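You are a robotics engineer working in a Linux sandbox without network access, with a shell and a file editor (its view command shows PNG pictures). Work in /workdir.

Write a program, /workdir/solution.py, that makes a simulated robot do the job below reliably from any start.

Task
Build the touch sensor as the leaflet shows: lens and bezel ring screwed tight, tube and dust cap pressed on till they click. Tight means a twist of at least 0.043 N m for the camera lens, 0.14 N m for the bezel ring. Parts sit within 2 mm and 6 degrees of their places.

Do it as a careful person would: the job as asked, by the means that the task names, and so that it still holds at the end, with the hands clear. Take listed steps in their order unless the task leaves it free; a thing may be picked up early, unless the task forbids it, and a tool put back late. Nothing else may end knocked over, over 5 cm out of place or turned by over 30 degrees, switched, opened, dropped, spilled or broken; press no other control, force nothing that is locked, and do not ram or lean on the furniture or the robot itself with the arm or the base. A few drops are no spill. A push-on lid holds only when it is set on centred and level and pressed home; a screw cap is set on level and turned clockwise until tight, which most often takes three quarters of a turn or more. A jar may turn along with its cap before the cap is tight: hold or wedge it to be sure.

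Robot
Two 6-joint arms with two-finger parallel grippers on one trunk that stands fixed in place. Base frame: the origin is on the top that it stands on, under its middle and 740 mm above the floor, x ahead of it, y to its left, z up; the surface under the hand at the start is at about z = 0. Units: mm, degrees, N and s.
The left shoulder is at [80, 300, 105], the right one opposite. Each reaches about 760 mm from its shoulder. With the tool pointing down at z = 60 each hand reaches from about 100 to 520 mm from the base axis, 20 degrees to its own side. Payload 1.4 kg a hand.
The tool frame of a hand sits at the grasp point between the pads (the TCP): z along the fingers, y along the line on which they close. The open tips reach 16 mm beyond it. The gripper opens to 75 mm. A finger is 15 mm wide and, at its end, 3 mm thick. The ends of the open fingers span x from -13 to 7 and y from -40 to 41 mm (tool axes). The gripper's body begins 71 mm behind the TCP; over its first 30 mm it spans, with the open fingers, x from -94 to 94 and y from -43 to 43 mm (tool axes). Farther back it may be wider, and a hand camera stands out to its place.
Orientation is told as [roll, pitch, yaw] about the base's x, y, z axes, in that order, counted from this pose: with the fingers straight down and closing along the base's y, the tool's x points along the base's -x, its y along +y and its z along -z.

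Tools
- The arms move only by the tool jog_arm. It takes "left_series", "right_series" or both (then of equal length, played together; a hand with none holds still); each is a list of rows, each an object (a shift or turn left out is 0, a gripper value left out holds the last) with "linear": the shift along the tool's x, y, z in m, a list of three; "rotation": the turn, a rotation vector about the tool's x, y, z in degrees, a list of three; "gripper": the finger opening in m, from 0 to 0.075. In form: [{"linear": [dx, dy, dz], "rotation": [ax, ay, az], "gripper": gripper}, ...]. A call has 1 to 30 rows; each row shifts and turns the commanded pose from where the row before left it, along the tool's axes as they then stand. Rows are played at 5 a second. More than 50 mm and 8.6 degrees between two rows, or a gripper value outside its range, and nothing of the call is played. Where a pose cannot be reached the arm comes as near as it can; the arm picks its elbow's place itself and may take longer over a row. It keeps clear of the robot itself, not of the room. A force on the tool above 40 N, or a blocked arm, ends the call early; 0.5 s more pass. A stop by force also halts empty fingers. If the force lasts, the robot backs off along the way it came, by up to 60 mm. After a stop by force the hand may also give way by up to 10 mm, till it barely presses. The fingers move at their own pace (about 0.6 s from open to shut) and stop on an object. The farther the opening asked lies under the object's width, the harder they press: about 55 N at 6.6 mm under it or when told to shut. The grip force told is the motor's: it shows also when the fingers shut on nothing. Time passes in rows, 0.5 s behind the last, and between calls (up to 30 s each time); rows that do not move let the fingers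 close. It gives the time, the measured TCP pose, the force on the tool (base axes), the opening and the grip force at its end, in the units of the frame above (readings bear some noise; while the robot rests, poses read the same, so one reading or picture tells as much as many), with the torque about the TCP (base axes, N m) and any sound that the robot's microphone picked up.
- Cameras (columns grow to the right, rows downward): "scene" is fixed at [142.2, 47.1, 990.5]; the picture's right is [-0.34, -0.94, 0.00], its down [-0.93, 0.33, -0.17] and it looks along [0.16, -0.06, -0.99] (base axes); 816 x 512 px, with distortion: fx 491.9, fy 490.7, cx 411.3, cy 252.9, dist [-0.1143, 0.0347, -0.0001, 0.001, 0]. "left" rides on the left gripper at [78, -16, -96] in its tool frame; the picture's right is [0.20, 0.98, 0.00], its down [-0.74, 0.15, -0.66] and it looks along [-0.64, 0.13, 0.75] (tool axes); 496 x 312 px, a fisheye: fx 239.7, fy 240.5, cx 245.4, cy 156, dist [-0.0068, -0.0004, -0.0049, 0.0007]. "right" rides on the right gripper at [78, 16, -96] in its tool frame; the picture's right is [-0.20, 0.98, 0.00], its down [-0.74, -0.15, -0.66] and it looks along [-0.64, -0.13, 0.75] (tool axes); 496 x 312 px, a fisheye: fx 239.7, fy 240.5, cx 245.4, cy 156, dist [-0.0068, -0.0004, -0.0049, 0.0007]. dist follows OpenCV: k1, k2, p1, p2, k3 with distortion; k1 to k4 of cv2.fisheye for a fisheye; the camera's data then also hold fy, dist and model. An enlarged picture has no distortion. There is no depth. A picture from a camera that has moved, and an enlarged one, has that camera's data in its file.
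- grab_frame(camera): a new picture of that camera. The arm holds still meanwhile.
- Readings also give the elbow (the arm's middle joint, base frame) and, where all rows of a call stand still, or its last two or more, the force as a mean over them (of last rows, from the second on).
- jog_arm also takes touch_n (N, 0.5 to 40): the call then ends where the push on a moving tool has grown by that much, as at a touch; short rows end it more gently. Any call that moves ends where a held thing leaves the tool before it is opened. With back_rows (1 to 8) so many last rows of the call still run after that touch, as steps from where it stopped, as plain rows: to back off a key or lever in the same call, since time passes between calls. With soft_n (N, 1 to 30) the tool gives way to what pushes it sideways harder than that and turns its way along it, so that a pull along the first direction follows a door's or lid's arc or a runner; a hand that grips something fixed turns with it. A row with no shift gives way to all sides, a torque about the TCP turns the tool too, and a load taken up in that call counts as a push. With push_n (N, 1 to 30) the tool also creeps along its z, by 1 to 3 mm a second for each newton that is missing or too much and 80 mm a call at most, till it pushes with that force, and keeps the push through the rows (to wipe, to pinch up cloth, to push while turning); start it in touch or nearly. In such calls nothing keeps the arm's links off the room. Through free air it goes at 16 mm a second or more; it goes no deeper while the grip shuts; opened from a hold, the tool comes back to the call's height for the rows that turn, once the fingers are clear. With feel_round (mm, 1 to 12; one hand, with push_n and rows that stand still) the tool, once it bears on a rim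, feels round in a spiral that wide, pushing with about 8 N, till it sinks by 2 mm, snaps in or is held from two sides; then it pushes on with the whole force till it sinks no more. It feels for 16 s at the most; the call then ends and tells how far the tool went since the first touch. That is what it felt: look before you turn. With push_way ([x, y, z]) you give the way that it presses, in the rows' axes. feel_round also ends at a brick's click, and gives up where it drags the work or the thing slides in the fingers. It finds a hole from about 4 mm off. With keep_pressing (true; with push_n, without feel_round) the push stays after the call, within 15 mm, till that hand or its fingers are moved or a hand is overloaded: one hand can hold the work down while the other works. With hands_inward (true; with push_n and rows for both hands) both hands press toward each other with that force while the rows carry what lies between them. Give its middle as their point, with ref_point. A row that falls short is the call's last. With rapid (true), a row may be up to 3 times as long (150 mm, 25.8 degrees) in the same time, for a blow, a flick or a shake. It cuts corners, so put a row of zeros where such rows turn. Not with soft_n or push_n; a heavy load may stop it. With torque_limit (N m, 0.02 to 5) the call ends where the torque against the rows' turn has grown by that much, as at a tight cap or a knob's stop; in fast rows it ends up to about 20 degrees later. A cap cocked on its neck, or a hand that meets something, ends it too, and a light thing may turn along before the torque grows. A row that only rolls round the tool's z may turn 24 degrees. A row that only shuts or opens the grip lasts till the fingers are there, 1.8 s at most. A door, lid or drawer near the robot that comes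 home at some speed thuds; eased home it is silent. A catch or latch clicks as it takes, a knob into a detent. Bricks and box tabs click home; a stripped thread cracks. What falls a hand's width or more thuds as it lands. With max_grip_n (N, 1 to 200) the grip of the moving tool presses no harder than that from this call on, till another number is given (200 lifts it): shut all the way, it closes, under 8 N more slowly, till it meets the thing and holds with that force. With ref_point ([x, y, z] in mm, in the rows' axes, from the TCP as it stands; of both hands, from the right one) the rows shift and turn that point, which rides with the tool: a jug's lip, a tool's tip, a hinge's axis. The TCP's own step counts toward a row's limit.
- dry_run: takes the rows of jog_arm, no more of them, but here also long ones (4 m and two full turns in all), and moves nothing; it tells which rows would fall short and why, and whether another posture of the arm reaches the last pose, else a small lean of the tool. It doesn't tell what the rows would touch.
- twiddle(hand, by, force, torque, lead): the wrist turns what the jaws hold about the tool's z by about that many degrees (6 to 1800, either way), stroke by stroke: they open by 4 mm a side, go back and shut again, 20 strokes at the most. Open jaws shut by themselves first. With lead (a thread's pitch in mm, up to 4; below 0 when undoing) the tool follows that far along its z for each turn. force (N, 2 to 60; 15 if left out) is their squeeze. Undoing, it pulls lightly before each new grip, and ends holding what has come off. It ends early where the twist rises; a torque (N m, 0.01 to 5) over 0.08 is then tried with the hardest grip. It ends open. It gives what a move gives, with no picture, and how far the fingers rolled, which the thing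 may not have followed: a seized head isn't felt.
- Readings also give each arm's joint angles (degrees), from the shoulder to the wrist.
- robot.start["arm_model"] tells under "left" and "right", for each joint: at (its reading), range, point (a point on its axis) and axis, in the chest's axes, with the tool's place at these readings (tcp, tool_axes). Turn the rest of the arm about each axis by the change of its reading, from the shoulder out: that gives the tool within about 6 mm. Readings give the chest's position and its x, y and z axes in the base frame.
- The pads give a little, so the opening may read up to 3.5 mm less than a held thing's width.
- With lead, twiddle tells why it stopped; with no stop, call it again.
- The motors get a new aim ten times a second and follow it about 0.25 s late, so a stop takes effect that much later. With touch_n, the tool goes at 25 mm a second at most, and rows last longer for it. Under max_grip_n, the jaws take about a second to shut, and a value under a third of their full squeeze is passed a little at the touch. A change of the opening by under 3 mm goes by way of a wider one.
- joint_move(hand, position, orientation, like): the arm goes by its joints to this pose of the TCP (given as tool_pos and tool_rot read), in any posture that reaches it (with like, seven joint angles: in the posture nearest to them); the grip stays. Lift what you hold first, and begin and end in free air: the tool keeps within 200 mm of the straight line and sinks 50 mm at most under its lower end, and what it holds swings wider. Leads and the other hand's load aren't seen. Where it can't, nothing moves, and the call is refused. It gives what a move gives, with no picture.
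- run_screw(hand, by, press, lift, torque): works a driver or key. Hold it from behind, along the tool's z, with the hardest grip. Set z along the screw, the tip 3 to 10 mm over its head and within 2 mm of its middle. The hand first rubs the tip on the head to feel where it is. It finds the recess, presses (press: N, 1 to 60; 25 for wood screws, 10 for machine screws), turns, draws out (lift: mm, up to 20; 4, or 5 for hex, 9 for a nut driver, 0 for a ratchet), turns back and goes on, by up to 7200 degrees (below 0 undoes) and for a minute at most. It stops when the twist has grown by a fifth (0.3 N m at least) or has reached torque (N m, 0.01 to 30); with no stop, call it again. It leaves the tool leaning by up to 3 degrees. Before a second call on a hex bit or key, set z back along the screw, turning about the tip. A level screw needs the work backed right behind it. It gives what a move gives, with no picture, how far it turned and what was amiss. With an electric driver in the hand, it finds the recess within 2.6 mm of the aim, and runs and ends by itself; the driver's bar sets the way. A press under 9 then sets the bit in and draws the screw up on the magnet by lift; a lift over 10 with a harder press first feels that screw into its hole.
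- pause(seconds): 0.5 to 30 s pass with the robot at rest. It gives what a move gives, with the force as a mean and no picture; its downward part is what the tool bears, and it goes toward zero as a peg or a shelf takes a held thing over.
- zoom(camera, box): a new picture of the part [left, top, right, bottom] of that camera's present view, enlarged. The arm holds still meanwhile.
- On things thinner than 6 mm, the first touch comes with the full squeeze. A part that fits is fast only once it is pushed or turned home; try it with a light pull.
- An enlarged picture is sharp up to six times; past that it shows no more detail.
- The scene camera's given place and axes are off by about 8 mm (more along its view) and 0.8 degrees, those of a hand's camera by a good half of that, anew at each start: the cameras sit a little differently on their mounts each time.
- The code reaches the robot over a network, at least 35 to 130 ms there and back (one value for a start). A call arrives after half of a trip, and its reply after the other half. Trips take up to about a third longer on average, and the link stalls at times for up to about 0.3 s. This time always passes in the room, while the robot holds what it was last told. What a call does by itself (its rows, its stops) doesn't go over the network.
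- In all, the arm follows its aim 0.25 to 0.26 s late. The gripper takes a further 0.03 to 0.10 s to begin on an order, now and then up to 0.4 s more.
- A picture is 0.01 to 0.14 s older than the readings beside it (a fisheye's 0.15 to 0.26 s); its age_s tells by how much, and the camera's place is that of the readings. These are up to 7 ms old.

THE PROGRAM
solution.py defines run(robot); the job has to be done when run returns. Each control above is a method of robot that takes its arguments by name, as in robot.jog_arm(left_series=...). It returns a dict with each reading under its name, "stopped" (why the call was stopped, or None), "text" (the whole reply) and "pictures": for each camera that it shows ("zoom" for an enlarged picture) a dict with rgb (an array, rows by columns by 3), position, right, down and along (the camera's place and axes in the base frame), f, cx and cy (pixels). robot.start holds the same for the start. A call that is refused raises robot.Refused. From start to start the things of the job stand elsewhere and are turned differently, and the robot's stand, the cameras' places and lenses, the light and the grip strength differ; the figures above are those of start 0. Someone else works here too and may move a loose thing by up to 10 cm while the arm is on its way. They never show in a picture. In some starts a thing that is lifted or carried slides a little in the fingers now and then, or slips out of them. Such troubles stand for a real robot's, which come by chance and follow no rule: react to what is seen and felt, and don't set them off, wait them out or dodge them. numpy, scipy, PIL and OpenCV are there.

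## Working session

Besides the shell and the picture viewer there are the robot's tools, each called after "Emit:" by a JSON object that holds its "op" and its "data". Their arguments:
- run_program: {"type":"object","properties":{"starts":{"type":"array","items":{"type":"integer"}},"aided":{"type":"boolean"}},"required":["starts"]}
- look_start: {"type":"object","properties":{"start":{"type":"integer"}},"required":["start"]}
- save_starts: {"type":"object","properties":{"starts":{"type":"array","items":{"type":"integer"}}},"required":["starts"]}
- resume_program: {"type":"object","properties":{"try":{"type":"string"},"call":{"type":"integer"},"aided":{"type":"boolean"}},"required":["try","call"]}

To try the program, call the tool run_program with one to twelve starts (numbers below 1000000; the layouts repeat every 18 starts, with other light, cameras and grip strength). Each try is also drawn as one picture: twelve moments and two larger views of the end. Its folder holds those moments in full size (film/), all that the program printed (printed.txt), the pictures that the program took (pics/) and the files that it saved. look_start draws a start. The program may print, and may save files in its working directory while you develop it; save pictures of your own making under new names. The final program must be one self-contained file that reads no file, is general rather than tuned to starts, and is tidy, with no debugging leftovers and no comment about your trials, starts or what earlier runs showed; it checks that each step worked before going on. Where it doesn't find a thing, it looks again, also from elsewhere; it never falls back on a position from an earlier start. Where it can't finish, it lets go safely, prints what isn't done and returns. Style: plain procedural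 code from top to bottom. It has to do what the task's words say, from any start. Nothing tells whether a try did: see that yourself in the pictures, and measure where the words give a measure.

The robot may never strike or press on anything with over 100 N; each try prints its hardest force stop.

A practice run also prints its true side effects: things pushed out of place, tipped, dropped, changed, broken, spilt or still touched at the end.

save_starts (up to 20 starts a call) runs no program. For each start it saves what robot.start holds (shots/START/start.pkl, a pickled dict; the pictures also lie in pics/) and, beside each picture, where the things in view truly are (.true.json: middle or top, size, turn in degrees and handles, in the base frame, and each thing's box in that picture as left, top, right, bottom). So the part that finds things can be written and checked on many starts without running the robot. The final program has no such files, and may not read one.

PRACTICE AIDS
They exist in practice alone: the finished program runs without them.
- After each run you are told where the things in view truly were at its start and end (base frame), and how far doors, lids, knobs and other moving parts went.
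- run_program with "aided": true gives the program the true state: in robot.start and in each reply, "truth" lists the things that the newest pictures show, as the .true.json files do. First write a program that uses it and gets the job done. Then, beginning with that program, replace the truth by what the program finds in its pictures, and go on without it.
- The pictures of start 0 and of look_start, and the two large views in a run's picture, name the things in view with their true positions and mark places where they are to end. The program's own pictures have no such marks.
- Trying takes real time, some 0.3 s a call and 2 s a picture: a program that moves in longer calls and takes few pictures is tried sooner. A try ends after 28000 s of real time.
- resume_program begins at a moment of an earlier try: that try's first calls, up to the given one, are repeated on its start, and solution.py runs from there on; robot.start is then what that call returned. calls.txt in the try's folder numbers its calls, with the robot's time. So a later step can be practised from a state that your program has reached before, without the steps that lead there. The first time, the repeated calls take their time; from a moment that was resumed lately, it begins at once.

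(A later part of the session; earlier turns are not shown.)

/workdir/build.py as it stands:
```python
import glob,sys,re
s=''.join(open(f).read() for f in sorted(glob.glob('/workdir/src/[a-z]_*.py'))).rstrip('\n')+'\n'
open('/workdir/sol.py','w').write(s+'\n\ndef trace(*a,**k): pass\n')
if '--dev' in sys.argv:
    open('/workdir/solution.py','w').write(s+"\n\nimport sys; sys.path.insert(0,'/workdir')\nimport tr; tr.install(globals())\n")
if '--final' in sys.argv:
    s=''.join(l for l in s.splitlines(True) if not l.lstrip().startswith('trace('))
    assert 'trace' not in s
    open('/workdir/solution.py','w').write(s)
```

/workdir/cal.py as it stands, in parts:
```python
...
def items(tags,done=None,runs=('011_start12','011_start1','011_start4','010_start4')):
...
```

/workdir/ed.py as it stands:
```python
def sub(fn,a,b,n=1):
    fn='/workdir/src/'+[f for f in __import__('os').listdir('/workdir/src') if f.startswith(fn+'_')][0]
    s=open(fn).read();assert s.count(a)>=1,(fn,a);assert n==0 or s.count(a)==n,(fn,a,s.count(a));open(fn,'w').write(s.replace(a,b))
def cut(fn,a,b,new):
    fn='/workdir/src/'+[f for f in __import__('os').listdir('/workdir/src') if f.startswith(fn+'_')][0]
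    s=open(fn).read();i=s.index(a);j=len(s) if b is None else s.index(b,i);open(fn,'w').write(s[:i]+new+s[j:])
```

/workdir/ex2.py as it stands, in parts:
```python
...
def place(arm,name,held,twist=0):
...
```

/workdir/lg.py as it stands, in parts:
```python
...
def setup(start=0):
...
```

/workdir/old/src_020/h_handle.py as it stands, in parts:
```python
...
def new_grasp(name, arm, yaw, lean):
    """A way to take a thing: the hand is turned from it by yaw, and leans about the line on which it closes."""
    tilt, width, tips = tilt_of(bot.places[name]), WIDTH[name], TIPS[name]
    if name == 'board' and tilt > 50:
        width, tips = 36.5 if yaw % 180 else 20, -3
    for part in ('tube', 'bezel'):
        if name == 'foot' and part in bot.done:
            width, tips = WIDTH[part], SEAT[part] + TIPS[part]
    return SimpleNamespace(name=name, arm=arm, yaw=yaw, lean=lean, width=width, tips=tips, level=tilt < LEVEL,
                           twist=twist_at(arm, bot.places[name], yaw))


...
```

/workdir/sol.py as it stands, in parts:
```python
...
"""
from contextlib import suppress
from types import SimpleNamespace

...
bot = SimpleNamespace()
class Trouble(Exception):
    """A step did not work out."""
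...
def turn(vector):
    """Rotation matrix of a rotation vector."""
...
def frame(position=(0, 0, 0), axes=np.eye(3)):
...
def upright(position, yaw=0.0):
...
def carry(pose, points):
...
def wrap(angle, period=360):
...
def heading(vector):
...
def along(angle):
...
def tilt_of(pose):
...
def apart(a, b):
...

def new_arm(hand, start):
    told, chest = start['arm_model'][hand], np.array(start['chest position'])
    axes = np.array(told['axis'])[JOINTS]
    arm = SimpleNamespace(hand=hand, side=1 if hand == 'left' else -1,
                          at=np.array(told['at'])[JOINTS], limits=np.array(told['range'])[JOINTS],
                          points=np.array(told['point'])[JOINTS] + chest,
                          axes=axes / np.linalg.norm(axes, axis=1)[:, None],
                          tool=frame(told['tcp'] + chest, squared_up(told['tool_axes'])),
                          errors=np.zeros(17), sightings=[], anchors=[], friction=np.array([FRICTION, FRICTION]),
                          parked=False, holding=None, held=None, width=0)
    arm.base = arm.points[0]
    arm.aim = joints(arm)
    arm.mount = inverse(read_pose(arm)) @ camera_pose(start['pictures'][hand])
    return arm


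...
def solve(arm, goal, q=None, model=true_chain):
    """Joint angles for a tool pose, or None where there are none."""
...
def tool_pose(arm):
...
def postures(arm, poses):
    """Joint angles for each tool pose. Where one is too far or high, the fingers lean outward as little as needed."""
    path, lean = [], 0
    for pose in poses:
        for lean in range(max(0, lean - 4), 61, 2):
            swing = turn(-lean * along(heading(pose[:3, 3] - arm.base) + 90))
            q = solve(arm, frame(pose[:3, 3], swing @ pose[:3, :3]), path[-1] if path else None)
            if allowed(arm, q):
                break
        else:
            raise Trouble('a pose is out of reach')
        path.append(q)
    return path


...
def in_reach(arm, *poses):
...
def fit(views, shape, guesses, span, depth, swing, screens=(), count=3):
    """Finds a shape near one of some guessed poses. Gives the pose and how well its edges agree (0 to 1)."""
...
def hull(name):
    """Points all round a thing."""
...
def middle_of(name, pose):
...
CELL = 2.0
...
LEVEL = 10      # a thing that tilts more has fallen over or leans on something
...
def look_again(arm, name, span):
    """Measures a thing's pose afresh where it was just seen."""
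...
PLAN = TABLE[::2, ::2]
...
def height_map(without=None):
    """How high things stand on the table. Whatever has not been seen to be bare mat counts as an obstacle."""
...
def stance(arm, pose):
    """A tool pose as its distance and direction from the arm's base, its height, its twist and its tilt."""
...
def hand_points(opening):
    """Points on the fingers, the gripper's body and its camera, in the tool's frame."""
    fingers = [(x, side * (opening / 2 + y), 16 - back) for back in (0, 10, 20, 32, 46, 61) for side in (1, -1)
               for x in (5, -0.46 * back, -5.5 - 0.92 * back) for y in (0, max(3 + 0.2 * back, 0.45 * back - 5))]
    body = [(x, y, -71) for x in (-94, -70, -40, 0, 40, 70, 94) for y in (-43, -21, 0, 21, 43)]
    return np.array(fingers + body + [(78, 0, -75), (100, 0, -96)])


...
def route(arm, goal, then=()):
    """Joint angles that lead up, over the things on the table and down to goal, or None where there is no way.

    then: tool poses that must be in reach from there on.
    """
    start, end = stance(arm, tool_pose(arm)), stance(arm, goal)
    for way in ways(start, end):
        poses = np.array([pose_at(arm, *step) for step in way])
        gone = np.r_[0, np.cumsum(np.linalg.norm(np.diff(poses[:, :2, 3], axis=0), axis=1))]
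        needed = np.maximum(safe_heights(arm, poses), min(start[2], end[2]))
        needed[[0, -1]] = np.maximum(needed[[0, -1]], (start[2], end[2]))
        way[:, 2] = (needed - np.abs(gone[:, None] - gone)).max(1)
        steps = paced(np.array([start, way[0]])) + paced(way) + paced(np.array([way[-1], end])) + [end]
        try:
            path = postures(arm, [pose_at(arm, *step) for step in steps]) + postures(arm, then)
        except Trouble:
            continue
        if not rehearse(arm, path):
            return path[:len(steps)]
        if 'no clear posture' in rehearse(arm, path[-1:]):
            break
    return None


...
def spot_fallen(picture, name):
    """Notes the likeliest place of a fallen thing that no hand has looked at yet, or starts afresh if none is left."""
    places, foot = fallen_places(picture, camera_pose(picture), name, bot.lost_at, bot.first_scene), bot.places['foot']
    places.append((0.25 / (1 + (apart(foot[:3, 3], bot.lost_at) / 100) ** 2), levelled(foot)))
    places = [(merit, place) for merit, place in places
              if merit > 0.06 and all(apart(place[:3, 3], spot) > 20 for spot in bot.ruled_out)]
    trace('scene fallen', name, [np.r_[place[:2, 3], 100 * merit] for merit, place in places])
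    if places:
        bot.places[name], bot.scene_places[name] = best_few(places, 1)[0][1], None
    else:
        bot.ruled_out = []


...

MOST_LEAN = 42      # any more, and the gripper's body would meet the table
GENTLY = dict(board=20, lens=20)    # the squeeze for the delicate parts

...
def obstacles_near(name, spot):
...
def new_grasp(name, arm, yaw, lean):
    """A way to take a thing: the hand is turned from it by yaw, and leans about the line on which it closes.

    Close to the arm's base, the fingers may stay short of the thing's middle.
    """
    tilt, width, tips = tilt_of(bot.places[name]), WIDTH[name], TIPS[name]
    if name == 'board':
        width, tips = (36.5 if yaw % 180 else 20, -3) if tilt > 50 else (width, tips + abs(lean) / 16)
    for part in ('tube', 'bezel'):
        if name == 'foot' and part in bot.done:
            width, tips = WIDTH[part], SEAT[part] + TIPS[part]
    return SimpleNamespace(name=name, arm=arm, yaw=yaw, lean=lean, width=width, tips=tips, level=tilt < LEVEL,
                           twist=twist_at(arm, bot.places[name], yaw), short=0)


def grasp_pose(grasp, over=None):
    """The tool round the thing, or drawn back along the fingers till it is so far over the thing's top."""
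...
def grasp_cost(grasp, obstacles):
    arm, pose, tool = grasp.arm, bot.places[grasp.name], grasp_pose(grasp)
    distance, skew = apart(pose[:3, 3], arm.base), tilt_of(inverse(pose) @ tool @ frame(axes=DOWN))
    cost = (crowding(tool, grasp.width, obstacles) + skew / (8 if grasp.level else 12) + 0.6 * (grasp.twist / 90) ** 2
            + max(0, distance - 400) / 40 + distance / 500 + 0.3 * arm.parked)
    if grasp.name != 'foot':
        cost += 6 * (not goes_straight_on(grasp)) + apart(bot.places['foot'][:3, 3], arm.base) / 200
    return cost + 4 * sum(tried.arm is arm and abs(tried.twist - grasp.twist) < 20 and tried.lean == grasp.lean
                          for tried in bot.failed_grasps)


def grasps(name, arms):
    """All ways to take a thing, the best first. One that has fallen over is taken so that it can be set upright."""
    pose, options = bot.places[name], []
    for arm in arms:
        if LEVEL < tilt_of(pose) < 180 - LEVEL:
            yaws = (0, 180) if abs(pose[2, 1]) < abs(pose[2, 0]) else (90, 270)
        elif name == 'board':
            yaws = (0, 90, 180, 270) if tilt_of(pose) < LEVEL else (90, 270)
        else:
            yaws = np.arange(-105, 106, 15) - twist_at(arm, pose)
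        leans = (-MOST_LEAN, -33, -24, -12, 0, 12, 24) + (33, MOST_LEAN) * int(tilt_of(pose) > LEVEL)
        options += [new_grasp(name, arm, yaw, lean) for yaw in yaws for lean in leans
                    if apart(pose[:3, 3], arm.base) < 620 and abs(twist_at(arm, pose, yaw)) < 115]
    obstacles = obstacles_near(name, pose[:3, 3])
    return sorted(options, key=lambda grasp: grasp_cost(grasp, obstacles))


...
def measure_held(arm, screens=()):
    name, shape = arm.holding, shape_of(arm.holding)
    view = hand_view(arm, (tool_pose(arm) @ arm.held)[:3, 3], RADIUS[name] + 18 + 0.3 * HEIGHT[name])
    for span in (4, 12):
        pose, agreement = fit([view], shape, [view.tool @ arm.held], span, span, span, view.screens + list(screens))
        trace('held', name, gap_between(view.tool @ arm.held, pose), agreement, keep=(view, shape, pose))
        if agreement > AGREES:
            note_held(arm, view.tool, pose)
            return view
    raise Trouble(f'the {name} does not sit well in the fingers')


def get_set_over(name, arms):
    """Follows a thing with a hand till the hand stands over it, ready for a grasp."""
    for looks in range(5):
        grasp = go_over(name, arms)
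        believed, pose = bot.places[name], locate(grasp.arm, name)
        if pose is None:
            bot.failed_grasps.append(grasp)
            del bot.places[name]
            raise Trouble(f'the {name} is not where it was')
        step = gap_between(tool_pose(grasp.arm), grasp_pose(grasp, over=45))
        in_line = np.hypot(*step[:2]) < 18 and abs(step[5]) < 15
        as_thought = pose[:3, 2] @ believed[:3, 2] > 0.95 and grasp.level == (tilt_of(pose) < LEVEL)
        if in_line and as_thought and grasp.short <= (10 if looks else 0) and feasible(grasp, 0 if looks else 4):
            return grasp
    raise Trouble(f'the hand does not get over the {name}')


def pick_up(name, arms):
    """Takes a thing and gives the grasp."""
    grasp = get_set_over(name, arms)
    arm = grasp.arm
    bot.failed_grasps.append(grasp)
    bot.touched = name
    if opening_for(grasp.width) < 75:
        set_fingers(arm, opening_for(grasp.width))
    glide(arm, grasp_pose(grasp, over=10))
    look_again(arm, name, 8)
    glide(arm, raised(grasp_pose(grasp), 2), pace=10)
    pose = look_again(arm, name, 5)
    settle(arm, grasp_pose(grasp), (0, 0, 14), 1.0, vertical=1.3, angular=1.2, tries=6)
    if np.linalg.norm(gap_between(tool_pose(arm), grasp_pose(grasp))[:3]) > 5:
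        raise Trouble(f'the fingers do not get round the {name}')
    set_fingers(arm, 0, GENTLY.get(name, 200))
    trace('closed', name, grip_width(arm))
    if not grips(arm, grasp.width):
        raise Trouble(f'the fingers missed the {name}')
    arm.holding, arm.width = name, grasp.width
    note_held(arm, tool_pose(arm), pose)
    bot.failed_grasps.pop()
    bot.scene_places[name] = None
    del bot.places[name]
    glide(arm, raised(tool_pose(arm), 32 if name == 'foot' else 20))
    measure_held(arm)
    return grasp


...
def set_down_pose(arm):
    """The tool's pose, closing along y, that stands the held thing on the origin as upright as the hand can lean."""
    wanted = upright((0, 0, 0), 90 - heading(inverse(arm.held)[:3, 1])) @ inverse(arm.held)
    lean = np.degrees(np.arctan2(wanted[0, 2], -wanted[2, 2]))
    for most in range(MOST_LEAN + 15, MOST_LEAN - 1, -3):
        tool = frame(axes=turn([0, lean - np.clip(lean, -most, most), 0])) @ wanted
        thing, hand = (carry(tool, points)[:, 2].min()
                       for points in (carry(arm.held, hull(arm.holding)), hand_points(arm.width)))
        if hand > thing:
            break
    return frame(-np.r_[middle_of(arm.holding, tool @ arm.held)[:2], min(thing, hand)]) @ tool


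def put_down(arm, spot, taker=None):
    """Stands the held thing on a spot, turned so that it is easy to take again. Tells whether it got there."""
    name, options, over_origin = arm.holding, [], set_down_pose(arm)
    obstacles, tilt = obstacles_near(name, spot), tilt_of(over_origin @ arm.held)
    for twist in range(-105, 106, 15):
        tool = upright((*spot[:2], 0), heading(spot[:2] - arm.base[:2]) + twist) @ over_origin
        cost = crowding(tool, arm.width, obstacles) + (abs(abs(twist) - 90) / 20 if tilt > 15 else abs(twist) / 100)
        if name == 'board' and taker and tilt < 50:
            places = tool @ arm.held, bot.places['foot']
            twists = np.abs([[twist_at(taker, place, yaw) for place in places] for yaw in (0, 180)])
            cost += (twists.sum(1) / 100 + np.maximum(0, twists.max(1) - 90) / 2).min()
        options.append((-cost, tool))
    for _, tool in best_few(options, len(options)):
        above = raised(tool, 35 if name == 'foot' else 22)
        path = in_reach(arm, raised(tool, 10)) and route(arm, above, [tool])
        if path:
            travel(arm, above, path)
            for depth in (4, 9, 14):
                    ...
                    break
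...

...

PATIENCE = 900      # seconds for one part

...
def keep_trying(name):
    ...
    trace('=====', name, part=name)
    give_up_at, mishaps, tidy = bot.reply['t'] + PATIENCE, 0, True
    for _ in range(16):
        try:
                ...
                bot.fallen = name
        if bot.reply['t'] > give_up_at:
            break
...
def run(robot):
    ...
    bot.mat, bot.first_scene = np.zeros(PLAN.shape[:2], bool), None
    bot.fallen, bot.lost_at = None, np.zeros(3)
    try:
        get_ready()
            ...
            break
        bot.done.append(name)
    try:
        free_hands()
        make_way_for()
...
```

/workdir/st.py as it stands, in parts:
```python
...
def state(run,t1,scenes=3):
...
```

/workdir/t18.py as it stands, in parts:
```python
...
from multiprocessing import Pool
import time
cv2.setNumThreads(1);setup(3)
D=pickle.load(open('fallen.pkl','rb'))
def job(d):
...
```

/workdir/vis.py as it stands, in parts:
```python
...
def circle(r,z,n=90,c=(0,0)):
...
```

```bash
cd /workdir && export OMP_NUM_THREADS=1 && python build.py --dev >/dev/null; timeout 100 python t22.py 2>&1 | tail -30; sed -n 1,60p src/d*; python - <<'E'
from lg import *
A=setup(17);print(A['right'].limits, A['right'].axes)
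E
```

```text
[101.14   3.19  42.17 -80.36   0.66  32.33   0.19] [-42.51  -4.26 144.22  66.69  74.81  27.56]
-105 [ 297.99  -66.26   24.17 -103.88    0.66   32.33    0.19] True
-75 [301.83 -66.71  24.17 -73.43   0.66  32.33   0.19] True
-45 [306.34 -66.73  24.17 -43.4    0.66  32.33   0.19] True
-15 [310.31 -66.33  24.17 -13.8    0.66  32.33   0.19] False
15 [312.72 -65.63  24.17  15.49   0.66  32.33   0.19] False
45 [312.95 -64.8   24.17  44.67   0.66  32.33   0.19] False
75 [310.96 -64.06  24.17  73.93   0.66  32.33   0.19] True
105 [307.23 -63.59  24.17 103.45   0.66  32.33   0.19] True
fail 4 26 [101.14   3.19 120.17 -80.36   0.66  32.33   0.19] [-42.51 -12.48 131.51  87.64  74.81  27.56] 0.4
fail 4 53 [101.14   3.19 120.17 -80.36   0.66  32.33   0.19] [-42.51 -12.48 131.51  87.64  74.81  27.56] 0.4
fail 4 52 [101.14   3.19 120.17 -80.36   0.66  32.33   0.19] [-42.51 -12.48 131.51  87.64  74.81  27.56] 0.3
fail 4 70 [101.14   3.19 120.17 -80.36   0.66  32.33   0.19] [-42.51 -12.48 131.51  87.64  74.81  27.56] 0.2
fail 4 49 [101.14   3.19 120.17 -80.36   0.66  32.33   0.19] [-42.51 -12.48 131.51  87.64  74.81  27.56] 0.3
fail 4 84 [101.14   3.19 120.17 -80.36   0.66  32.33   0.19] [-42.51 -12.48 131.51  87.64  74.81  27.56] 0.3
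fail 4 56 [101.14   3.19 120.17 -80.36   0.66  32.33   0.19] [-42.51 -12.48 131.51  87.64  74.81  27.56] 0.3
fail 4 53 [101.14   3.19 120.17 -80.36   0.66  32.33   0.19] [-42.51 -12.48 131.51  87.64  74.81  27.56] 0.3
fail 4 52 [101.14   3.19 120.17 -80.36   0.66  32.33   0.19] [-42.51 -12.48 131.51  87.64  74.81  27.56] 0.3
fail 4 70 [101.14   3.19 120.17 -80.36   0.66  32.33   0.19] [-42.51 -12.48 131.51  87.64  74.81  27.56] 0.3
fail 4 48 [101.14   3.19 120.17 -80.36   0.66  32.33   0.19] [-42.51 -12.48 131.51  87.64  74.81  27.56] 0.3
fail 4 84 [101.14   3.19 120.17 -80.36   0.66  32.33   0.19] [-42.51 -12.48 131.51  87.64  74.81  27.56] 0.4
fail 4 55 [101.14   3.19 120.17 -80.36   0.66  32.33   0.19] [-42.51 -12.48 131.51  87.64  74.81  27.56] 0.4
False

# ---------------------------------------------------------------- the parts

def polygon(corners, z):
    return [((*corners[i - 1], z), (*corners[i], z)) for i in range(len(corners))]


def rectangle(half_x, half_y, z, x=0, y=0):
    return polygon([(x + half_x * a, y + half_y * b) for a, b in ((1, 1), (-1, 1), (-1, -1), (1, -1))], z)


def lathe(rings, walls, tubes):
    return dict(rings=[(*ring, 0) for ring in rings], walls=[(*wall, 0) for wall in walls],
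                tubes=[(*tube, 0) for tube in tubes])


def finger_edges(opening, eye):
    lines = []
    for side in (1, -1):
        edges = [((5, 3.08, 14), (5.09, 7.53, -11.5)), ((5.31, 9.44, -16.5), (5.23, 16.18, -32.5)),
                 ((5, 0, 15.5), (5, 2.2, 16.05))]
        if side * eye[1] < opening / 2 - 2:
            edges += [((5, 0, 15.5), (-3.9, 0, 15.9)), ((-8.75, -0.29, 12.5), (-31.42, 0.73, -12.5))]
        lines += list((np.array(edges) + (0, opening / 2, 0)) * (1, side, 1))
    return dict(lines=lines)


SHAPES = {
    'foot': dict(
        lines=rectangle(51.74, 41.7, 11.47) + rectangle(51.88, 41.7, 1.2),
        rings=[(21.35, 12, 0), (21.1, 16.6, 0), (20.19, 17.8, 0), (3.64, 12, 36.18), (4, 17.8, 13.04),
               (4, 17.8, -13.04), (4, 21.6, 13.04), (4, 21.6, -13.04), (1.48, 30, 13.04), (0.81, 30, -13.04)],
        walls=[(2.55, 23, 27.5, 13.04), (1.87, 23, 27.5, -13.04), (4, 18.5, 21.5, 13.04), (4, 18.5, 21.5, -13.04)],
        boxes=[(51.74, 41.7, 1.2, 11.47)],
        tubes=[(0, 21.1, 2, 16.6, 0), (0, 20.19, 2, 17.8, 0), (0, 4, 2, 21.6, 13.04), (0, 4, 2, 21.6, -13.04),
               (0, 2.55, 2, 28.5, 13.04), (0, 1.87, 2, 28.5, -13.04)]),
    'board': dict(
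        lines=[line for z in (0, 2.15) for line in polygon(
            [(x * s, y * s) for s in (1, -1) for x, y in ((18.25, -6), (18.25, 6), (15.55, 10), (-15.55, 10))], z)]
        + rectangle(7.3, 7.94, 15.5) + rectangle(7.4, 7.85, 2.15)
        + [((x, y, 8), (x, y, 15)) for x in (7.3, -7.3) for y in (7.94, -7.94)]
        + rectangle(3.05, 2.3, 3.14, 12.06, -6.93) + rectangle(2.76, 1.77, 3, -12.27, 6.74),
        rings=[(2.95, 2.15, 13.09), (2.24, 2.15, -13.09), (2.95, 0, 13.09), (2.24, 0, -13.09), (5.34, 14.42, 0)],
        boxes=[(18.25, 6, 0, 2.15), (15.55, 10, 0, 2.15), (7.3, 7.85, 0, 14.1)], tubes=[(6.6, 7.3, 0, 15.5, 0)]),
    'lens': lathe([(10.03, 7.7), (10.03, 18.57), (7.02, 20), (5.96, 20), (4.8, 0.5)],
                  [(10.03, 8.5, 18), (5.04, 1.5, 7)], [(0, 10.03, 7.7, 18.57), (0, 7, 8, 20), (0, 5.04, 0.5, 8)]),
    'tube': lathe([(24.4, 0.6), (23.5, 48), (22.2, 48), (24.3, 47.15), (21.25, 47), (21.25, 0.6)],
                  [(24.4, 1, 36), (24.77, 39, 45)], [(22.2, 23.5, 0, 48), (21.25, 24.3, 0.6, 47)]),
    'ring': lathe([(24.47, 13.75), (24.47, 5.3), (19.17, 13.75), (13.98, 8.75), (13.98, 0.55), (20.5, 0.55)],
                  [(24.47, 6, 13)],
                  [(19.17, 24.47, 5.3, 13.75), (18.4, 20, 5, 12.5), (13.98, 19.8, 0.55, 8.75), (15, 21, 1.2, 8.4)]),
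    'disc': lathe([(17.92, 13.1), (17.92, 1.05)], [(17.92, 2, 12)], [(0, 17.92, 1.05, 13.1)]),
    'dome': lathe([(21.39, 0.15), (21.39, 8.72), (20.5, 10), (15.96, 10), (19.2, 0.15)], [(21.39, 1, 8)],
                  [(19.2, 21.39, 0.15, 8.72), (0, 20.5, 5, 10), (0, 15.8, 5, 14), (0, 13.5, 5, 17), (0, 10, 5, 19.5)]),
    'bezel': lathe([(28.47, 0.33), (28.47, 25.35), (24.94, 32.86), (23.87, 34), (16.82, 34), (25.4, 0.33)],
                   [(28.47, 1, 22), (24.94, 27, 32)],
                   [(24.9, 28.47, 0.33, 25.35), (22, 24.94, 20, 32.86), (16.82, 23.87, 31, 34)]),
    'cap': lathe([(27.92, 0.23), (27.92, 19.34), (26.48, 21), (25.2, 0.23), (25.2, 18.5)], [(27.92, 1, 19)],
                 [(25.2, 27.92, 0.23, 19.34), (0, 26.48, 18.5, 21)]),
}
[[-148.  173.]
 [ -88.  118.]
 [   2.  175.]
 [ -88.   88.]
 [   2.  178.]
 [-118.  118.]] [[ 0.    0.    1.  ]
 [-0.01  1.    0.  ]
 [-0.01  1.    0.  ]
 [-0.01  1.    0.  ]
 [-1.   -0.01  0.01]
 [-0.01  0.01 -1.  ]]
```

```bash
cd /workdir && export OMP_NUM_THREADS=1 && cp -r src old/src_022 && sed -n 60,125p src/d* && cat tr.py | head -80 && cat build.py
```

```text
}
# Fine rings, (radius, z), that tell which way up a fallen part lies.
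DETAILS = dict(lens=[(3.7, 0.4), (5.1, 7.6)], tube=[(24.6, 40.8), (24.6, 42.3), (24.6, 43.8)], dome=[(19.2, 5)])
ORDER = ['board', 'lens', 'tube', 'ring', 'disc', 'dome', 'bezel', 'cap']
# Height of a part's underside over the foot's: where it first meets the build, and where it belongs.
ENTRY = dict(board=30, lens=38, tube=18, ring=60, disc=69, dome=78, bezel=69, cap=86.5)
SEAT = dict(board=22, lens=30.8, tube=12, ring=55, disc=64, dome=71.9, bezel=52.6, cap=78.5)
# A screwed part first drops onto its thread, at this height.
THREADS = dict(lens=34.3, bezel=57)
SNAPS = ('tube', 'cap')
HEIGHT = dict(foot=30, board=16, lens=20, tube=48, ring=14, disc=14, dome=22, bezel=34, cap=21)
RADIUS = dict(foot=67, board=20, lens=10, tube=24.5, ring=24.5, disc=18, dome=21.5, bezel=28.5, cap=28)
# Where the fingers take a thing: its width there, and the height of the fingertips over its underside.
WIDTH = dict(foot=43, board=15.5, lens=20, tube=49, ring=49, disc=36, dome=43, bezel=57, cap=56)
TIPS = dict(foot=12.5, board=6.5, lens=10.5, tube=26, ring=7, disc=7.5, dome=3, bezel=11, cap=7)
# The yellow marks, which belong on the same side.
MARKS = dict(foot=(36.2, 0, 12), board=(12.1, -6.9, 3.2))


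def lifted(shape, rise):
    lifts = dict(rings=(0, rise, 0), walls=(0, rise, rise, 0), tubes=(0, 0, rise, rise, 0),
                 boxes=(0, 0, rise, rise), lines=(0, 0, rise))
    return {kind: [np.add(item, lifts[kind]) for item in items] for kind, items in shape.items()}


def stack_shape(seats):
    """The foot with some parts on it, each at its height."""
    shape = {kind: list(items) for kind, items in SHAPES['foot'].items()}
    for name, height in seats.items():
        for kind, items in lifted(SHAPES[name], height).items():
            shape[kind] += items
    return shape


def shape_of(name):
    return stack_shape(bot.seats) if name == 'foot' else SHAPES[name]


def height_of(name):
    return max([HEIGHT[name]] + [seat + HEIGHT[part] for part, seat in bot.seats.items() if name == 'foot'])


def hull(name):
    """Points all round a thing."""
    shape = shape_of(name)
    rims = [outer * along(angle) + (x, 0, z)
            for _, outer, *ends, x in shape['tubes'] for z in ends for angle in range(0, 360, 30)]
    corners = [(x * a, y * b, z) for x, y, *ends in shape.get('boxes', ()) for z in ends
               for a in (1, -1) for b in (1, -1)]
    return np.array(rims + corners + [(0, 0, 0), (0, 0, height_of(name))])


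def middle_of(name, pose):
    return carry(pose, (0, 0, height_of(name) / 2))


def lying_poses(name, spot, tilt):
    """The poses in which a thing may have come to rest on a spot, with this tilt."""
    poses, points = [], hull(name)
    rolls = range(0, 180, 15 if tilt % 180 == 0 else 90) if name == 'board' else (0,)
    for yaw in range(0, 360, 20) if tilt % 180 else (0,):
        for roll in rolls:
            pose = upright(spot, yaw) @ frame(axes=turn([0, tilt, 0]) @ turn([0, 0, roll]))
            base = np.r_[middle_of(name, pose)[:2], carry(pose, points)[:, 2].min()]
            poses.append(frame(spot - base) @ pose)
    return poses
"""development wrapper: tracing with truth, kept views"""
import sys,pickle,time,os,traceback,builtins
import numpy as np,cv2
np.set_printoptions(precision=1,suppress=True,linewidth=250)
cv2.setNumThreads(1)
TN={'foot':'sensor foot','board':'camera board','ring':'light ring','disc':'acrylic disc','dome':'gel dome','lens':'camera lens','tube':'sensor tube','bezel':'bezel ring','cap':'dust cap','holder':'lens holder'}
CAP=1450;REAL=2700
class Overtime(BaseException): pass
def install(G):
    bot=G['bot'];st=dict(part=None,truth={},n=0,t0=time.time());out=open('out.txt','a')
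    def fmt(x):
        if isinstance(x,(float,np.floating)): return f'{x:.2f}'
        return str(x)
    def tstr():
        T=st['truth'];p=T.get(TN.get(st['part']));f=T.get('sensor foot')
        if not p: return ''
        s=f"| {p['centre'][0]:.0f},{p['centre'][1]:.0f} z{p['foot_top_z'][0]:.0f} y{p['yaw']:.0f} t{p['tilt']}"
        if f:
            d=np.array(p['centre'][:2])-f['centre'][:2]
            if np.hypot(*d)<25:
                d=G['turn']([0,0,-f['yaw']])[:2,:2]@d;s=f"| rel {d[0]:.1f},{d[1]:.1f} z{p['foot_top_z'][0]:.0f} y{p['yaw']:.0f} t{p['tilt']}"
            s+=f" F {f['centre'][0]:.0f},{f['centre'][1]:.0f} y{f['yaw']:.0f}"
        return s
    def trace(*a,keep=None,part=None):
        if part: st['part']=part
        if time.time()-st['t0']>REAL and a[0] not in('errors','END real','PRINT overtime'): raise Overtime()
        tag=''
        if keep:
            v,shape,pose=keep;d={k:x for k,x in vars(v).items() if k not in('sharp','soft','rgb')};d['png']=cv2.imencode('.png',v.rgb,[cv2.IMWRITE_PNG_COMPRESSION,1])[1]
            with open('views.pkl','ab') as f: pickle.dump(dict(n=st['n'],tag=' '.join(map(fmt,a[:2])),args=a,view=d,shape=shape,pose=pose,t=bot.reply['t'],truth=dict(st['truth']),done=list(bot.done),part=st['part'],foot=bot.places.get('foot')),f)
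            tag=f"#{st['n']}";st['n']+=1
        out.write(f"{bot.reply['t']:.0f} {' '.join(map(fmt,a))} {tag} {tstr()}\n");out.flush()
    def pr(*a):
        trace('PRINT',*a);builtins.print(f"{bot.reply['t']:.0f}",*a)
    G['trace']=trace;G['print']=pr
    ask0=G['ask'];lg=open('log.pkl','wb')
    def ask(control,**k):
        try: r=ask0(control,**k)
        except bot.robot.Refused as e: trace('REFUSED',control,str(e)[:200]);raise
        for t in r.get('truth',()):
            o=st['truth'].get(t['name'])
            if o and t['name']!=TN.get(st['part']) and np.hypot(o['centre'][0]-t['centre'][0],o['centre'][1]-t['centre'][1])>25 and t['foot_top_z'][0]<3 and not any(a.holding for a in bot.arms if a.holding=='foot'): trace('MOVED',t['name'],o['centre'],t['centre'],t['tilt'])
            elif o and t['name']==TN.get(st['part']) and np.hypot(o['centre'][0]-t['centre'][0],o['centre'][1]-t['centre'][1])>12 and not any(a.holding for a in bot.arms): trace('MOVED',t['name'],o['centre'],t['centre'],t['tilt'])
            st['truth'][t['name']]=t
        pickle.dump((control,k,{a:b for a,b in r.items() if a not in('pictures','text')},{a.hand:a.aim.copy() for a in bot.arms}),lg);lg.flush()
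        if r.get('t',0)>CAP or time.time()-st['t0']>REAL: raise Overtime()
        odd=[l for l in r['text'].split('\n') if any(w in l for w in('stopped','out of reach','leant','heard','fall short'))]
        if odd: trace('NOTE',control,[l[:170] for l in odd])
        return r
    G['ask']=ask
    run0=G['run']
    def run(robot):
        for t in robot.start.get('truth',()): st['truth'][t['name']]=t
        import json
        mode=json.load(open('/workdir/mode.json'));f=st['truth'].get('sensor foot');key=f and f"{f['centre'][0]:.0f},{f['centre'][1]:.0f}"
        try:
            if 'map' in mode:
                import xr;xr.run(G,robot,mode['map'].index(key),st)
            elif key in mode:
                import xp;xp.run(G,robot,mode[key],st,int(time.time()*1000)%100000)
            else: run0(robot)
        except Overtime: trace('PRINT overtime')
        except Exception: out.write(traceback.format_exc());out.flush();raise
        finally:
            for a in bot.arms: trace('errors',a.hand,a.errors)
            trace('END real',time.time()-st['t0'],'cpu',time.process_time())
    G['run']=run
import glob,sys,re
s=''.join(open(f).read() for f in sorted(glob.glob('/workdir/src/[a-z]_*.py'))).rstrip('\n')+'\n'
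open('/workdir/sol.py','w').write(s+'\n\ndef trace(*a,**k): pass\n')
if '--dev' in sys.argv:
    open('/workdir/solution.py','w').write(s+"\n\nimport sys; sys.path.insert(0,'/workdir')\nimport tr; tr.install(globals())\n")
if '--final' in sys.argv:
    s=''.join(l for l in s.splitlines(True) if not l.lstrip().startswith('trace('))
    assert 'trace' not in s
    open('/workdir/solution.py','w').write(s)
```

```bash
cd /workdir && export OMP_NUM_THREADS=1 && cat > e23.py <<'E'
from ed import *
sub('b','''    for pose in poses:
        for lean in range(max(0, lean - 4), 61, 2):
            swing = turn(-lean * along(heading(pose[:3, 3] - arm.base) + 90))
''','''    for pose in poses:
        outward = path[-1][0] * arm.axes[0, 2] if path else heading(pose[:3, 3] - arm.base)
        for lean in range(max(0, lean - 4), 61, 2):
            swing = turn(-lean * along(outward + 90))
''')
sub('g','''    """Points on the fingers, the gripper's body and its camera, in the tool's frame."""''','''    """Points on the fingers, their roots, the gripper's body and its camera, in the tool's frame."""''')
sub('g','''    body = [(x, y, -71) for x in (-94, -70, -40, 0, 40, 70, 94) for y in (-43, -21, 0, 21, 43)]
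    return np.array(fingers + body + [(78, 0, -75), (100, 0, -96)])
''','''    roots = [(x, side * (opening / 2 + y), -52) for x in (-75, -94) for side in (1, -1) for y in (0, 22)]
    body = [(x, y, -71) for x in (-94, -70, -40, 0) for y in (-43, -21, 0, 21, 43)]
    camera = [(x, y, z) for x, z in ((40, -90), (70, -75), (94, -75)) for y in (-28, 0, 28)]
    return np.array(fingers + roots + body + camera)


def body_height(tool):
    """How low a leaning hand comes behind its fingers."""
    return carry(tool, [(-94, 0, -52), (94, 0, -75)])[:, 2].min()
''')
sub('g','''    start, end = stance(arm, tool_pose(arm)), stance(arm, goal)
    for way in ways''','''    if clock() > bot.deadline:
        raise Trouble('it takes too long')
    start, end = stance(arm, tool_pose(arm)), stance(arm, goal)
    for way in ways''')
sub('g','merit > 0.06 and all(apart(place[:3, 3], spot) > 20','merit > 0.15 and all(apart(place[:3, 3], spot) > 20')
sub('a','from contextlib import suppress\n','import time\nfrom contextlib import suppress\n')
sub('b','''def new_arm(''','''def clock():
    """Seconds spent so far, in which thinking counts extra."""
    return bot.reply['t'] + 2 * time.process_time()


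def new_arm(''')
sub('h','''MOST_LEAN = 42      # any more, and the gripper's body would meet the table
''','')
sub('h','''            yaws = (0, 90, 180, 270) if tilt_of(pose) < LEVEL else (90, 270)
''','''            yaws = np.add.outer((0, 90, 180, 270), (0, 20, -20)).ravel() if tilt_of(pose) < LEVEL else (90, 270)
''')
sub('h','''(-MOST_LEAN, -33, -24, -12, 0, 12, 24) + (33, MOST_LEAN) * int''','''(-42, -33, -24, -12, 0, 12, 24) + (33, 42) * int''')
sub('h','''    obstacles = obstacles_near(name, pose[:3, 3])
    return sorted(options, key''','''    options = [grasp for grasp in options if body_height(grasp_pose(grasp)) > 5]
    obstacles = obstacles_near(name, pose[:3, 3])
    return sorted(options, key''')
sub('h','''    if grasp.name != 'foot':
        cost += 6''','''    if grasp.name == 'board':
        cost += abs(wrap(grasp.yaw, 90)) / 10
    if grasp.name != 'foot':
        cost += 6''')
sub('h','''    bot.failed_grasps.append(grasp)
    bot.touched = name
''','''    bot.failed_grasps.append(grasp)
''')
sub('h','''    look_again(arm, name, 8)
''','''    look_again(arm, name, 8)
    bot.touched = name
''')
cut('h','''    for most in range(MOST_LEAN + 15''','''def put_down''','''    for most in range(57, 29, -3):
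        tool = frame(axes=turn([0, lean - np.clip(lean, -most, most), 0])) @ wanted
        lowest = carry(tool, np.vstack([carry(arm.held, hull(arm.holding)), hand_points(arm.width)]))[:, 2].min()
        if body_height(tool) > lowest + 3:
            break
    return frame(-np.r_[middle_of(arm.holding, tool @ arm.held)[:2], lowest]) @ tool


''')
sub('j','''PATIENCE = 900 ''','''PATIENCE = 1200''')
sub('j','''    give_up_at, mishaps, tidy = bot.reply['t'] + PATIENCE, 0, True
''','''    bot.deadline, mishaps, tidy = clock() + PATIENCE, 0, True
''')
sub('j',"if bot.reply['t'] > give_up_at:","if clock() > bot.deadline:")
sub('j','''    bot.fallen, bot.lost_at = None, np.zeros(3)
''','''    bot.fallen, bot.lost_at, bot.deadline = None, np.zeros(3), clock() + PATIENCE
''')
sub('j','''        bot.done.append(name)
    try:''','''        bot.done.append(name)
    bot.deadline = clock() + PATIENCE / 4
    try:''')
E
python e23.py && python build.py --dev; grep -n "bot\.\(fallen\|first_scene\)" lg.py xp.py xr.py; grep -n MOST_LEAN src/* *.py | grep -v "^sol\|^e[0-9]"
```

```text
lg.py:15:    bot.reply=st;bot.arms=[new_arm(h,st) for h in HANDS];bot.done=[];bot.seats={};bot.scene_places={};bot.fallen=None;bot.ruled_out=[];bot.failed_grasps=[];bot.lost_at=np.zeros(3);bot.mat=np.zeros(PLAN.shape[:2],bool);bot.places={};bot.sounds='';bot.first_scene=None;bot.touched=None
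xp.py:9:    bot.mat, bot.fallen, bot.lost_at = np.zeros(PLAN.shape[:2], bool), None, np.zeros(3)
xp.py:10:    bot.first_scene=None;bot.touched=None
xp.py:15:        bot.failed_grasps, bot.fallen, bot.ruled_out = [], None, []
xp.py:36:        bot.fallen=name;mishap=True;t0=bot.reply['t']
xp.py:47:                print(name,t);bot.fallen=name;mishap=True
xr.py:7:    bot.mat, bot.fallen, bot.lost_at = np.zeros(PLAN.shape[:2], bool), None, np.zeros(3)
xr.py:8:    bot.first_scene=None;bot.touched=None;bot.failed_grasps=[];bot.ruled_out=[]
```

```bash
cd /workdir && export OMP_NUM_THREADS=1 && sed -i 's/bot.first_scene=None;bot.touched=None/bot.first_scene=None;bot.touched=None;bot.deadline=1e9/' lg.py xp.py xr.py && timeout 100 python t22.py 2>&1 | tail -8; cat xp.py; cat > t24.py <<'E'
from st import *
for run,t in (('021_start16',60),('021_start17',60)):
    A,T=state(run,t)
    print(run,bot.places['board'][:2,3])
    t0=time.time();G=grasps('board',bot.arms);print(len(G),time.time()-t0)
    ob=obstacles_near('board',bot.places['board'][:3,3])
    for g in G[:40]:
        if in_reach(g.arm,grasp_pose(g)): print(g.arm.hand,g.yaw,round(g.twist),g.lean,round(grasp_cost(g,ob),1),stance(g.arm,grasp_pose(g))[:3].round(),solve(g.arm,grasp_pose(g)).round())
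E
python t24.py
```

```text
-75 [301.83 -66.71  24.17 -73.43   0.66  32.33   0.19] True
-45 [306.34 -66.73  24.17 -43.4    0.66  32.33   0.19] True
-15 [310.31 -66.33  24.17 -13.8    0.66  32.33   0.19] False
15 [312.72 -65.63  24.17  15.49   0.66  32.33   0.19] False
45 [312.95 -64.8   24.17  44.67   0.66  32.33   0.19] False
75 [310.96 -64.06  24.17  73.93   0.66  32.33   0.19] True
105 [307.23 -63.59  24.17 103.45   0.66  32.33   0.19] True
True
"""practice: drop parts on purpose, then set them upright with the program's own recovery"""
import numpy as np
def run(G,robot,parts,st,seed):
    globals().update({k:v for k,v in G.items() if k not in('run',)})
    rng=np.random.default_rng(seed)
    bot.robot, bot.reply, bot.sounds = robot, robot.start, ''
    bot.arms = [new_arm(hand, robot.start) for hand in HANDS]
    bot.places, bot.scene_places, bot.seats, bot.done = {}, {}, {}, []
    bot.mat, bot.fallen, bot.lost_at = np.zeros(PLAN.shape[:2], bool), None, np.zeros(3)
    bot.first_scene=None;bot.touched=None;bot.deadline=1e9
    get_ready()
    cost0=G['grasp_cost']
    for name in parts:
        if bot.reply['t']>950: break
        bot.failed_grasps, bot.fallen, bot.ruled_out = [], None, []
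        trace('=====',name,part=name)
        try:
            search([name])
            G['grasp_cost']=lambda g,o:cost0(g,o)-(9 if abs(g.lean)>20 else 0)
            try: g=pick_up(name,bot.arms)
            finally: G['grasp_cost']=cost0
            arm=g.arm;room=room_map(name);c=np.maximum(0,110-room)/4+awkwardness(arm)+distances(np.array([280,0]))/100
            spot=PLAN[np.unravel_index(c.argmin(),c.shape)]
            L=rng.uniform(45,68) if name in('board','lens') else rng.uniform(60,80)
            opts=[]
            for tw in rng.permutation([90,-90,60,-60,30,-30,0,110,-110]):
                tool=upright((*spot,0),heading(spot-arm.base[:2])+tw)@frame(axes=turn([0,L*(1 if g.lean>=0 else -1),0])@DOWN)
                low=min(carry(tool,hand_points(75))[:,2].min()-14,carry(tool@arm.held,hull(name))[:,2].min()-25)
                tool=raised(tool,-low)
                path=in_reach(arm,tool) and route(arm,tool)
                if path: travel(arm,tool,path);break
            trace('PRINT drop at tilt',tilt_of(tool_pose(arm)@arm.held))
            set_fingers(arm,75,200);ask('pause',seconds=1.5)
            trace('PRINT landed')
        except (Trouble,robot.Refused) as t: print('setup',t)
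        bot.fallen=name;mishap=True;t0=bot.reply['t']
        for _ in range(7):
            if bot.reply['t']>t0+330: break
            try:
                if mishap: free_hands()
                mishap=False
                search([name])
                g=get_set_over(name,bot.arms)
                if g.level: trace('PRINT level');break
                g=pick_up(name,bot.arms);set_aside(g.arm);trace('PRINT handled')
            except (Trouble,robot.Refused) as t:
                print(name,t);bot.fallen=name;mishap=True
    free_hands();make_way_for()
021_start16 [148.  354.2]
48 0.8002877235412598
left 0 -11 0 7.2 [89. 37. 22.] [-34. -29. 149.  57.  90.  -5.]
left 0 -11 12 11.2 [87. 38. 23.] [-37. -46. 154.  58.  88.  -8.]
left 290 -81 0 12.3 [89. 37. 22.] [-13. -37. 152.  62.  90. -54.]
left -20 -31 0 12.6 [89. 37. 22.] [-28. -30. 149.  58.  90. -19.]
left -20 -31 -12 13.1 [91. 36. 23.] [-23. -15. 144.  59.  94. -14.]
left 0 -11 -12 13.8 [92. 37. 23.] [-32. -13. 143.  59.  92.  -3.]
left 290 -81 -12 14.0 [90. 36. 23.] [  0. -25. 150.  61.  98. -40.]
left -20 -31 12 15.7 [87. 38. 23.] [-36. -46. 154.  59.  84. -26.]
left 270 -101 -12 16.6 [89. 36. 23.] [  9. -32. 153.  63. 100. -51.]
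left 270 -101 0 17.5 [89. 37. 22.] [ -9. -42. 154.  65.  90. -70.]
left 0 -11 24 18.0 [84. 38. 23.] [-45. -64. 158.  61.  83. -14.]
left 270 -101 -24 18.3 [88. 34. 23.] [ 21. -18. 152.  62. 106. -37.]
left -20 -31 24 18.4 [85. 39. 23.] [-53. -59. 157.  63.  73. -41.]
left 0 -11 -24 19.6 [94. 37. 23.] [-31.   1. 137.  63.  92.  -2.]
left 290 -81 -24 20.2 [90. 34. 23.] [  9. -11. 147.  61. 104. -30.]
left 0 -11 -33 20.3 [96. 37. 23.] [-31.  11. 133.  66.  93.  -1.]
left -20 -31 -24 20.3 [93. 36. 23.] [-20.  -0. 139.  62.  96. -10.]
left 270 -101 -33 20.9 [88. 33. 23.] [ 27.  -7. 150.  61. 109. -30.]
left 90 79 24 21.0 [88. 34. 23.] [-17. -42. 153.  70. 114. 103.]
left 110 99 12 21.6 [90. 36. 23.] [-42. -44. 153.  69. 102.  97.]
left 70 59 24 22.3 [87. 35. 23.] [-17. -50. 155.  67. 114.  80.]
left 270 -101 12 22.4 [90. 39. 23.] [-33. -43. 152.  69.  78. -94.]
left 20 9 12 22.5 [87. 37. 23.] [-39. -46. 154.  58.  92.  10.]
left 290 -81 12 22.5 [89. 39. 23.] [-33. -44. 153.  65.  79. -74.]
left 20 9 0 22.8 [89. 37. 22.] [-41. -29. 149.  57.  90.   8.]
left 70 59 12 23.0 [88. 36. 23.] [-42. -46. 153.  62. 100.  57.]
left 20 9 24 23.2 [84. 37. 23.] [-34. -65. 158.  61.  95.  14.]
left 90 79 12 23.3 [89. 36. 23.] [-42. -45. 153.  65. 102.  77.]
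left 90 79 0 23.8 [89. 37. 22.] [-62. -38. 152.  62.  90.  57.]
left 110 99 0 24.0 [89. 37. 22.] [-66. -42. 154.  65.  90.  73.]
left 20 9 -12 24.2 [92. 38. 23.] [-42. -13. 143.  59.  89.   7.]
left 290 -81 24 25.4 [89. 40. 23.] [-57. -40. 152.  70.  67. -99.]
left -20 -31 -33 25.6 [95. 35. 23.] [-19.  10. 134.  66.  97.  -8.]
left 20 9 -24 25.7 [94. 38. 23.] [-43.   1. 137.  63.  89.   6.]
left 70 59 0 26.0 [89. 37. 22.] [-57. -34. 151.  60.  90.  42.]
left 290 -81 -33 26.1 [90. 33. 23.] [ 13.  -0. 145.  62. 107. -24.]
left 20 9 -33 28.5 [96. 38. 23.] [-43.  11. 133.  66.  89.   6.]
left 110 99 -12 29.2 [89. 39. 23.] [-84. -32. 153.  63.  81.  54.]Traceback (most recent call last):
  File "/workdir/t24.py", line 4, in <module>
    print(run,bot.places['board'][:2,3])
              ~~~~~~~~~~^^^^^^^^^
KeyError: 'board'
```

```bash
cd /workdir && export OMP_NUM_THREADS=1 && cat > t25.py <<'E'
from st import *
ims=[]
for run,t in (('021_start16',60),('021_start17',120)):
    A,T=state(run,t)
    h=height_map('board');im=cv2.applyColorMap(np.uint8(h*3),cv2.COLORMAP_JET)
    for n,p in bot.places.items():
        c=np.int_((p[:2,3]-PLAN[0,0])/(2*CELL));cv2.circle(im,(int(c[1]),int(c[0])),2,(255,255,255),-1)
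    im=cv2.resize(im[::-1,::-1],None,fx=2,fy=2,interpolation=0)
    sc=[cv2.imread(f) for f in sorted(glob.glob(f'runs/{run}/pics/*_scene.png'))[:3]]
    w=im.shape[1];s=sc[1];s=cv2.resize(s,(w,int(s.shape[0]*w/s.shape[1])))
    ims.append(np.vstack([im,s]))
cv2.imwrite('pics/m.png',np.hstack(ims));print(ims[0].shape)
E
python t25.py
```

```text
(846, 680, 3)
```

View /workdir/pics/m.png

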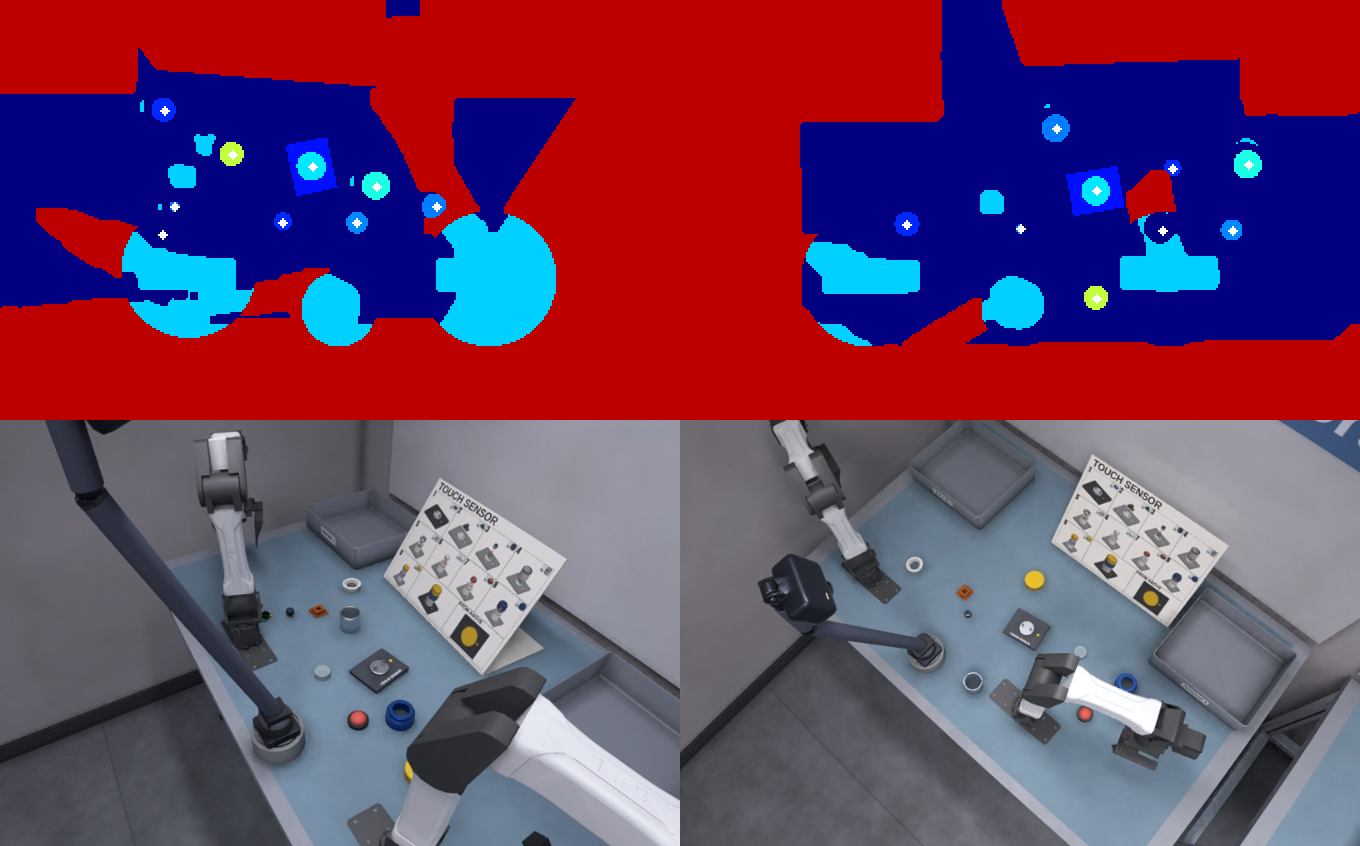

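```bash
cd /workdir && export OMP_NUM_THREADS=1 && cat > e24.py <<'E'
from ed import *
sub('h','''            yaws = np.add.outer((0, 90, 180, 270), (0, 20, -20)).ravel() if tilt_of(pose) < LEVEL else (90, 270)
''','''            yaws = range(0, 360, 18) if tilt_of(pose) < LEVEL else (90, 270)
''')
sub('h','''    if name == 'board':
        width, tips = (36.5 if yaw % 180 else 20, -3) if tilt > 50 else (width, tips + abs(lean) / 16)
''','''    if name == 'board' and tilt > 50:
        width, tips = 36.5 if yaw % 180 else 20, -3
    elif name == 'board':
        width, tips = width + abs(wrap(yaw, 90)) / 12, tips + abs(lean) / 16
''')
sub('h','''    for span in (4, 12):
        pose, agreement = fit([view], shape, [view.tool @ arm.held], span, span, span, view.screens + list(screens))
''','''    for span, yaws in ((4, [0]), (12, range(-40, 41, 10) if name == 'board' else [0])):
        guesses = [view.tool @ arm.held @ upright((0, 0, 0), yaw) for yaw in yaws]
        pose, agreement = fit([view], shape, guesses, span, span, span, view.screens + list(screens))
''')
E
python e24.py && python build.py --dev && grep -n "def fit" -A22 src/c*; cat mode.json
```

```text
191:def fit(views, shape, guesses, span, depth, swing, screens=(), count=3):
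192-    """Finds a shape near one of some guessed poses. Gives the pose and how well its edges agree (0 to 1)."""
193-    doubt = [max(span, depth)] * 3 + [swing, swing, swing + 2]
194-    starts = [(merit, start, guess) for guess in guesses
195-              for merit, start in rough_places(views[0], shape, guess, span, depth, screens)]
196-    found = [refine(views, shape, start, guess, doubt, screens) for _, start, guess in best_few(starts, count)]
197-    return max(found, key=lambda pair: pair[1], default=(guesses[0], 0.0))
198-
{}
```

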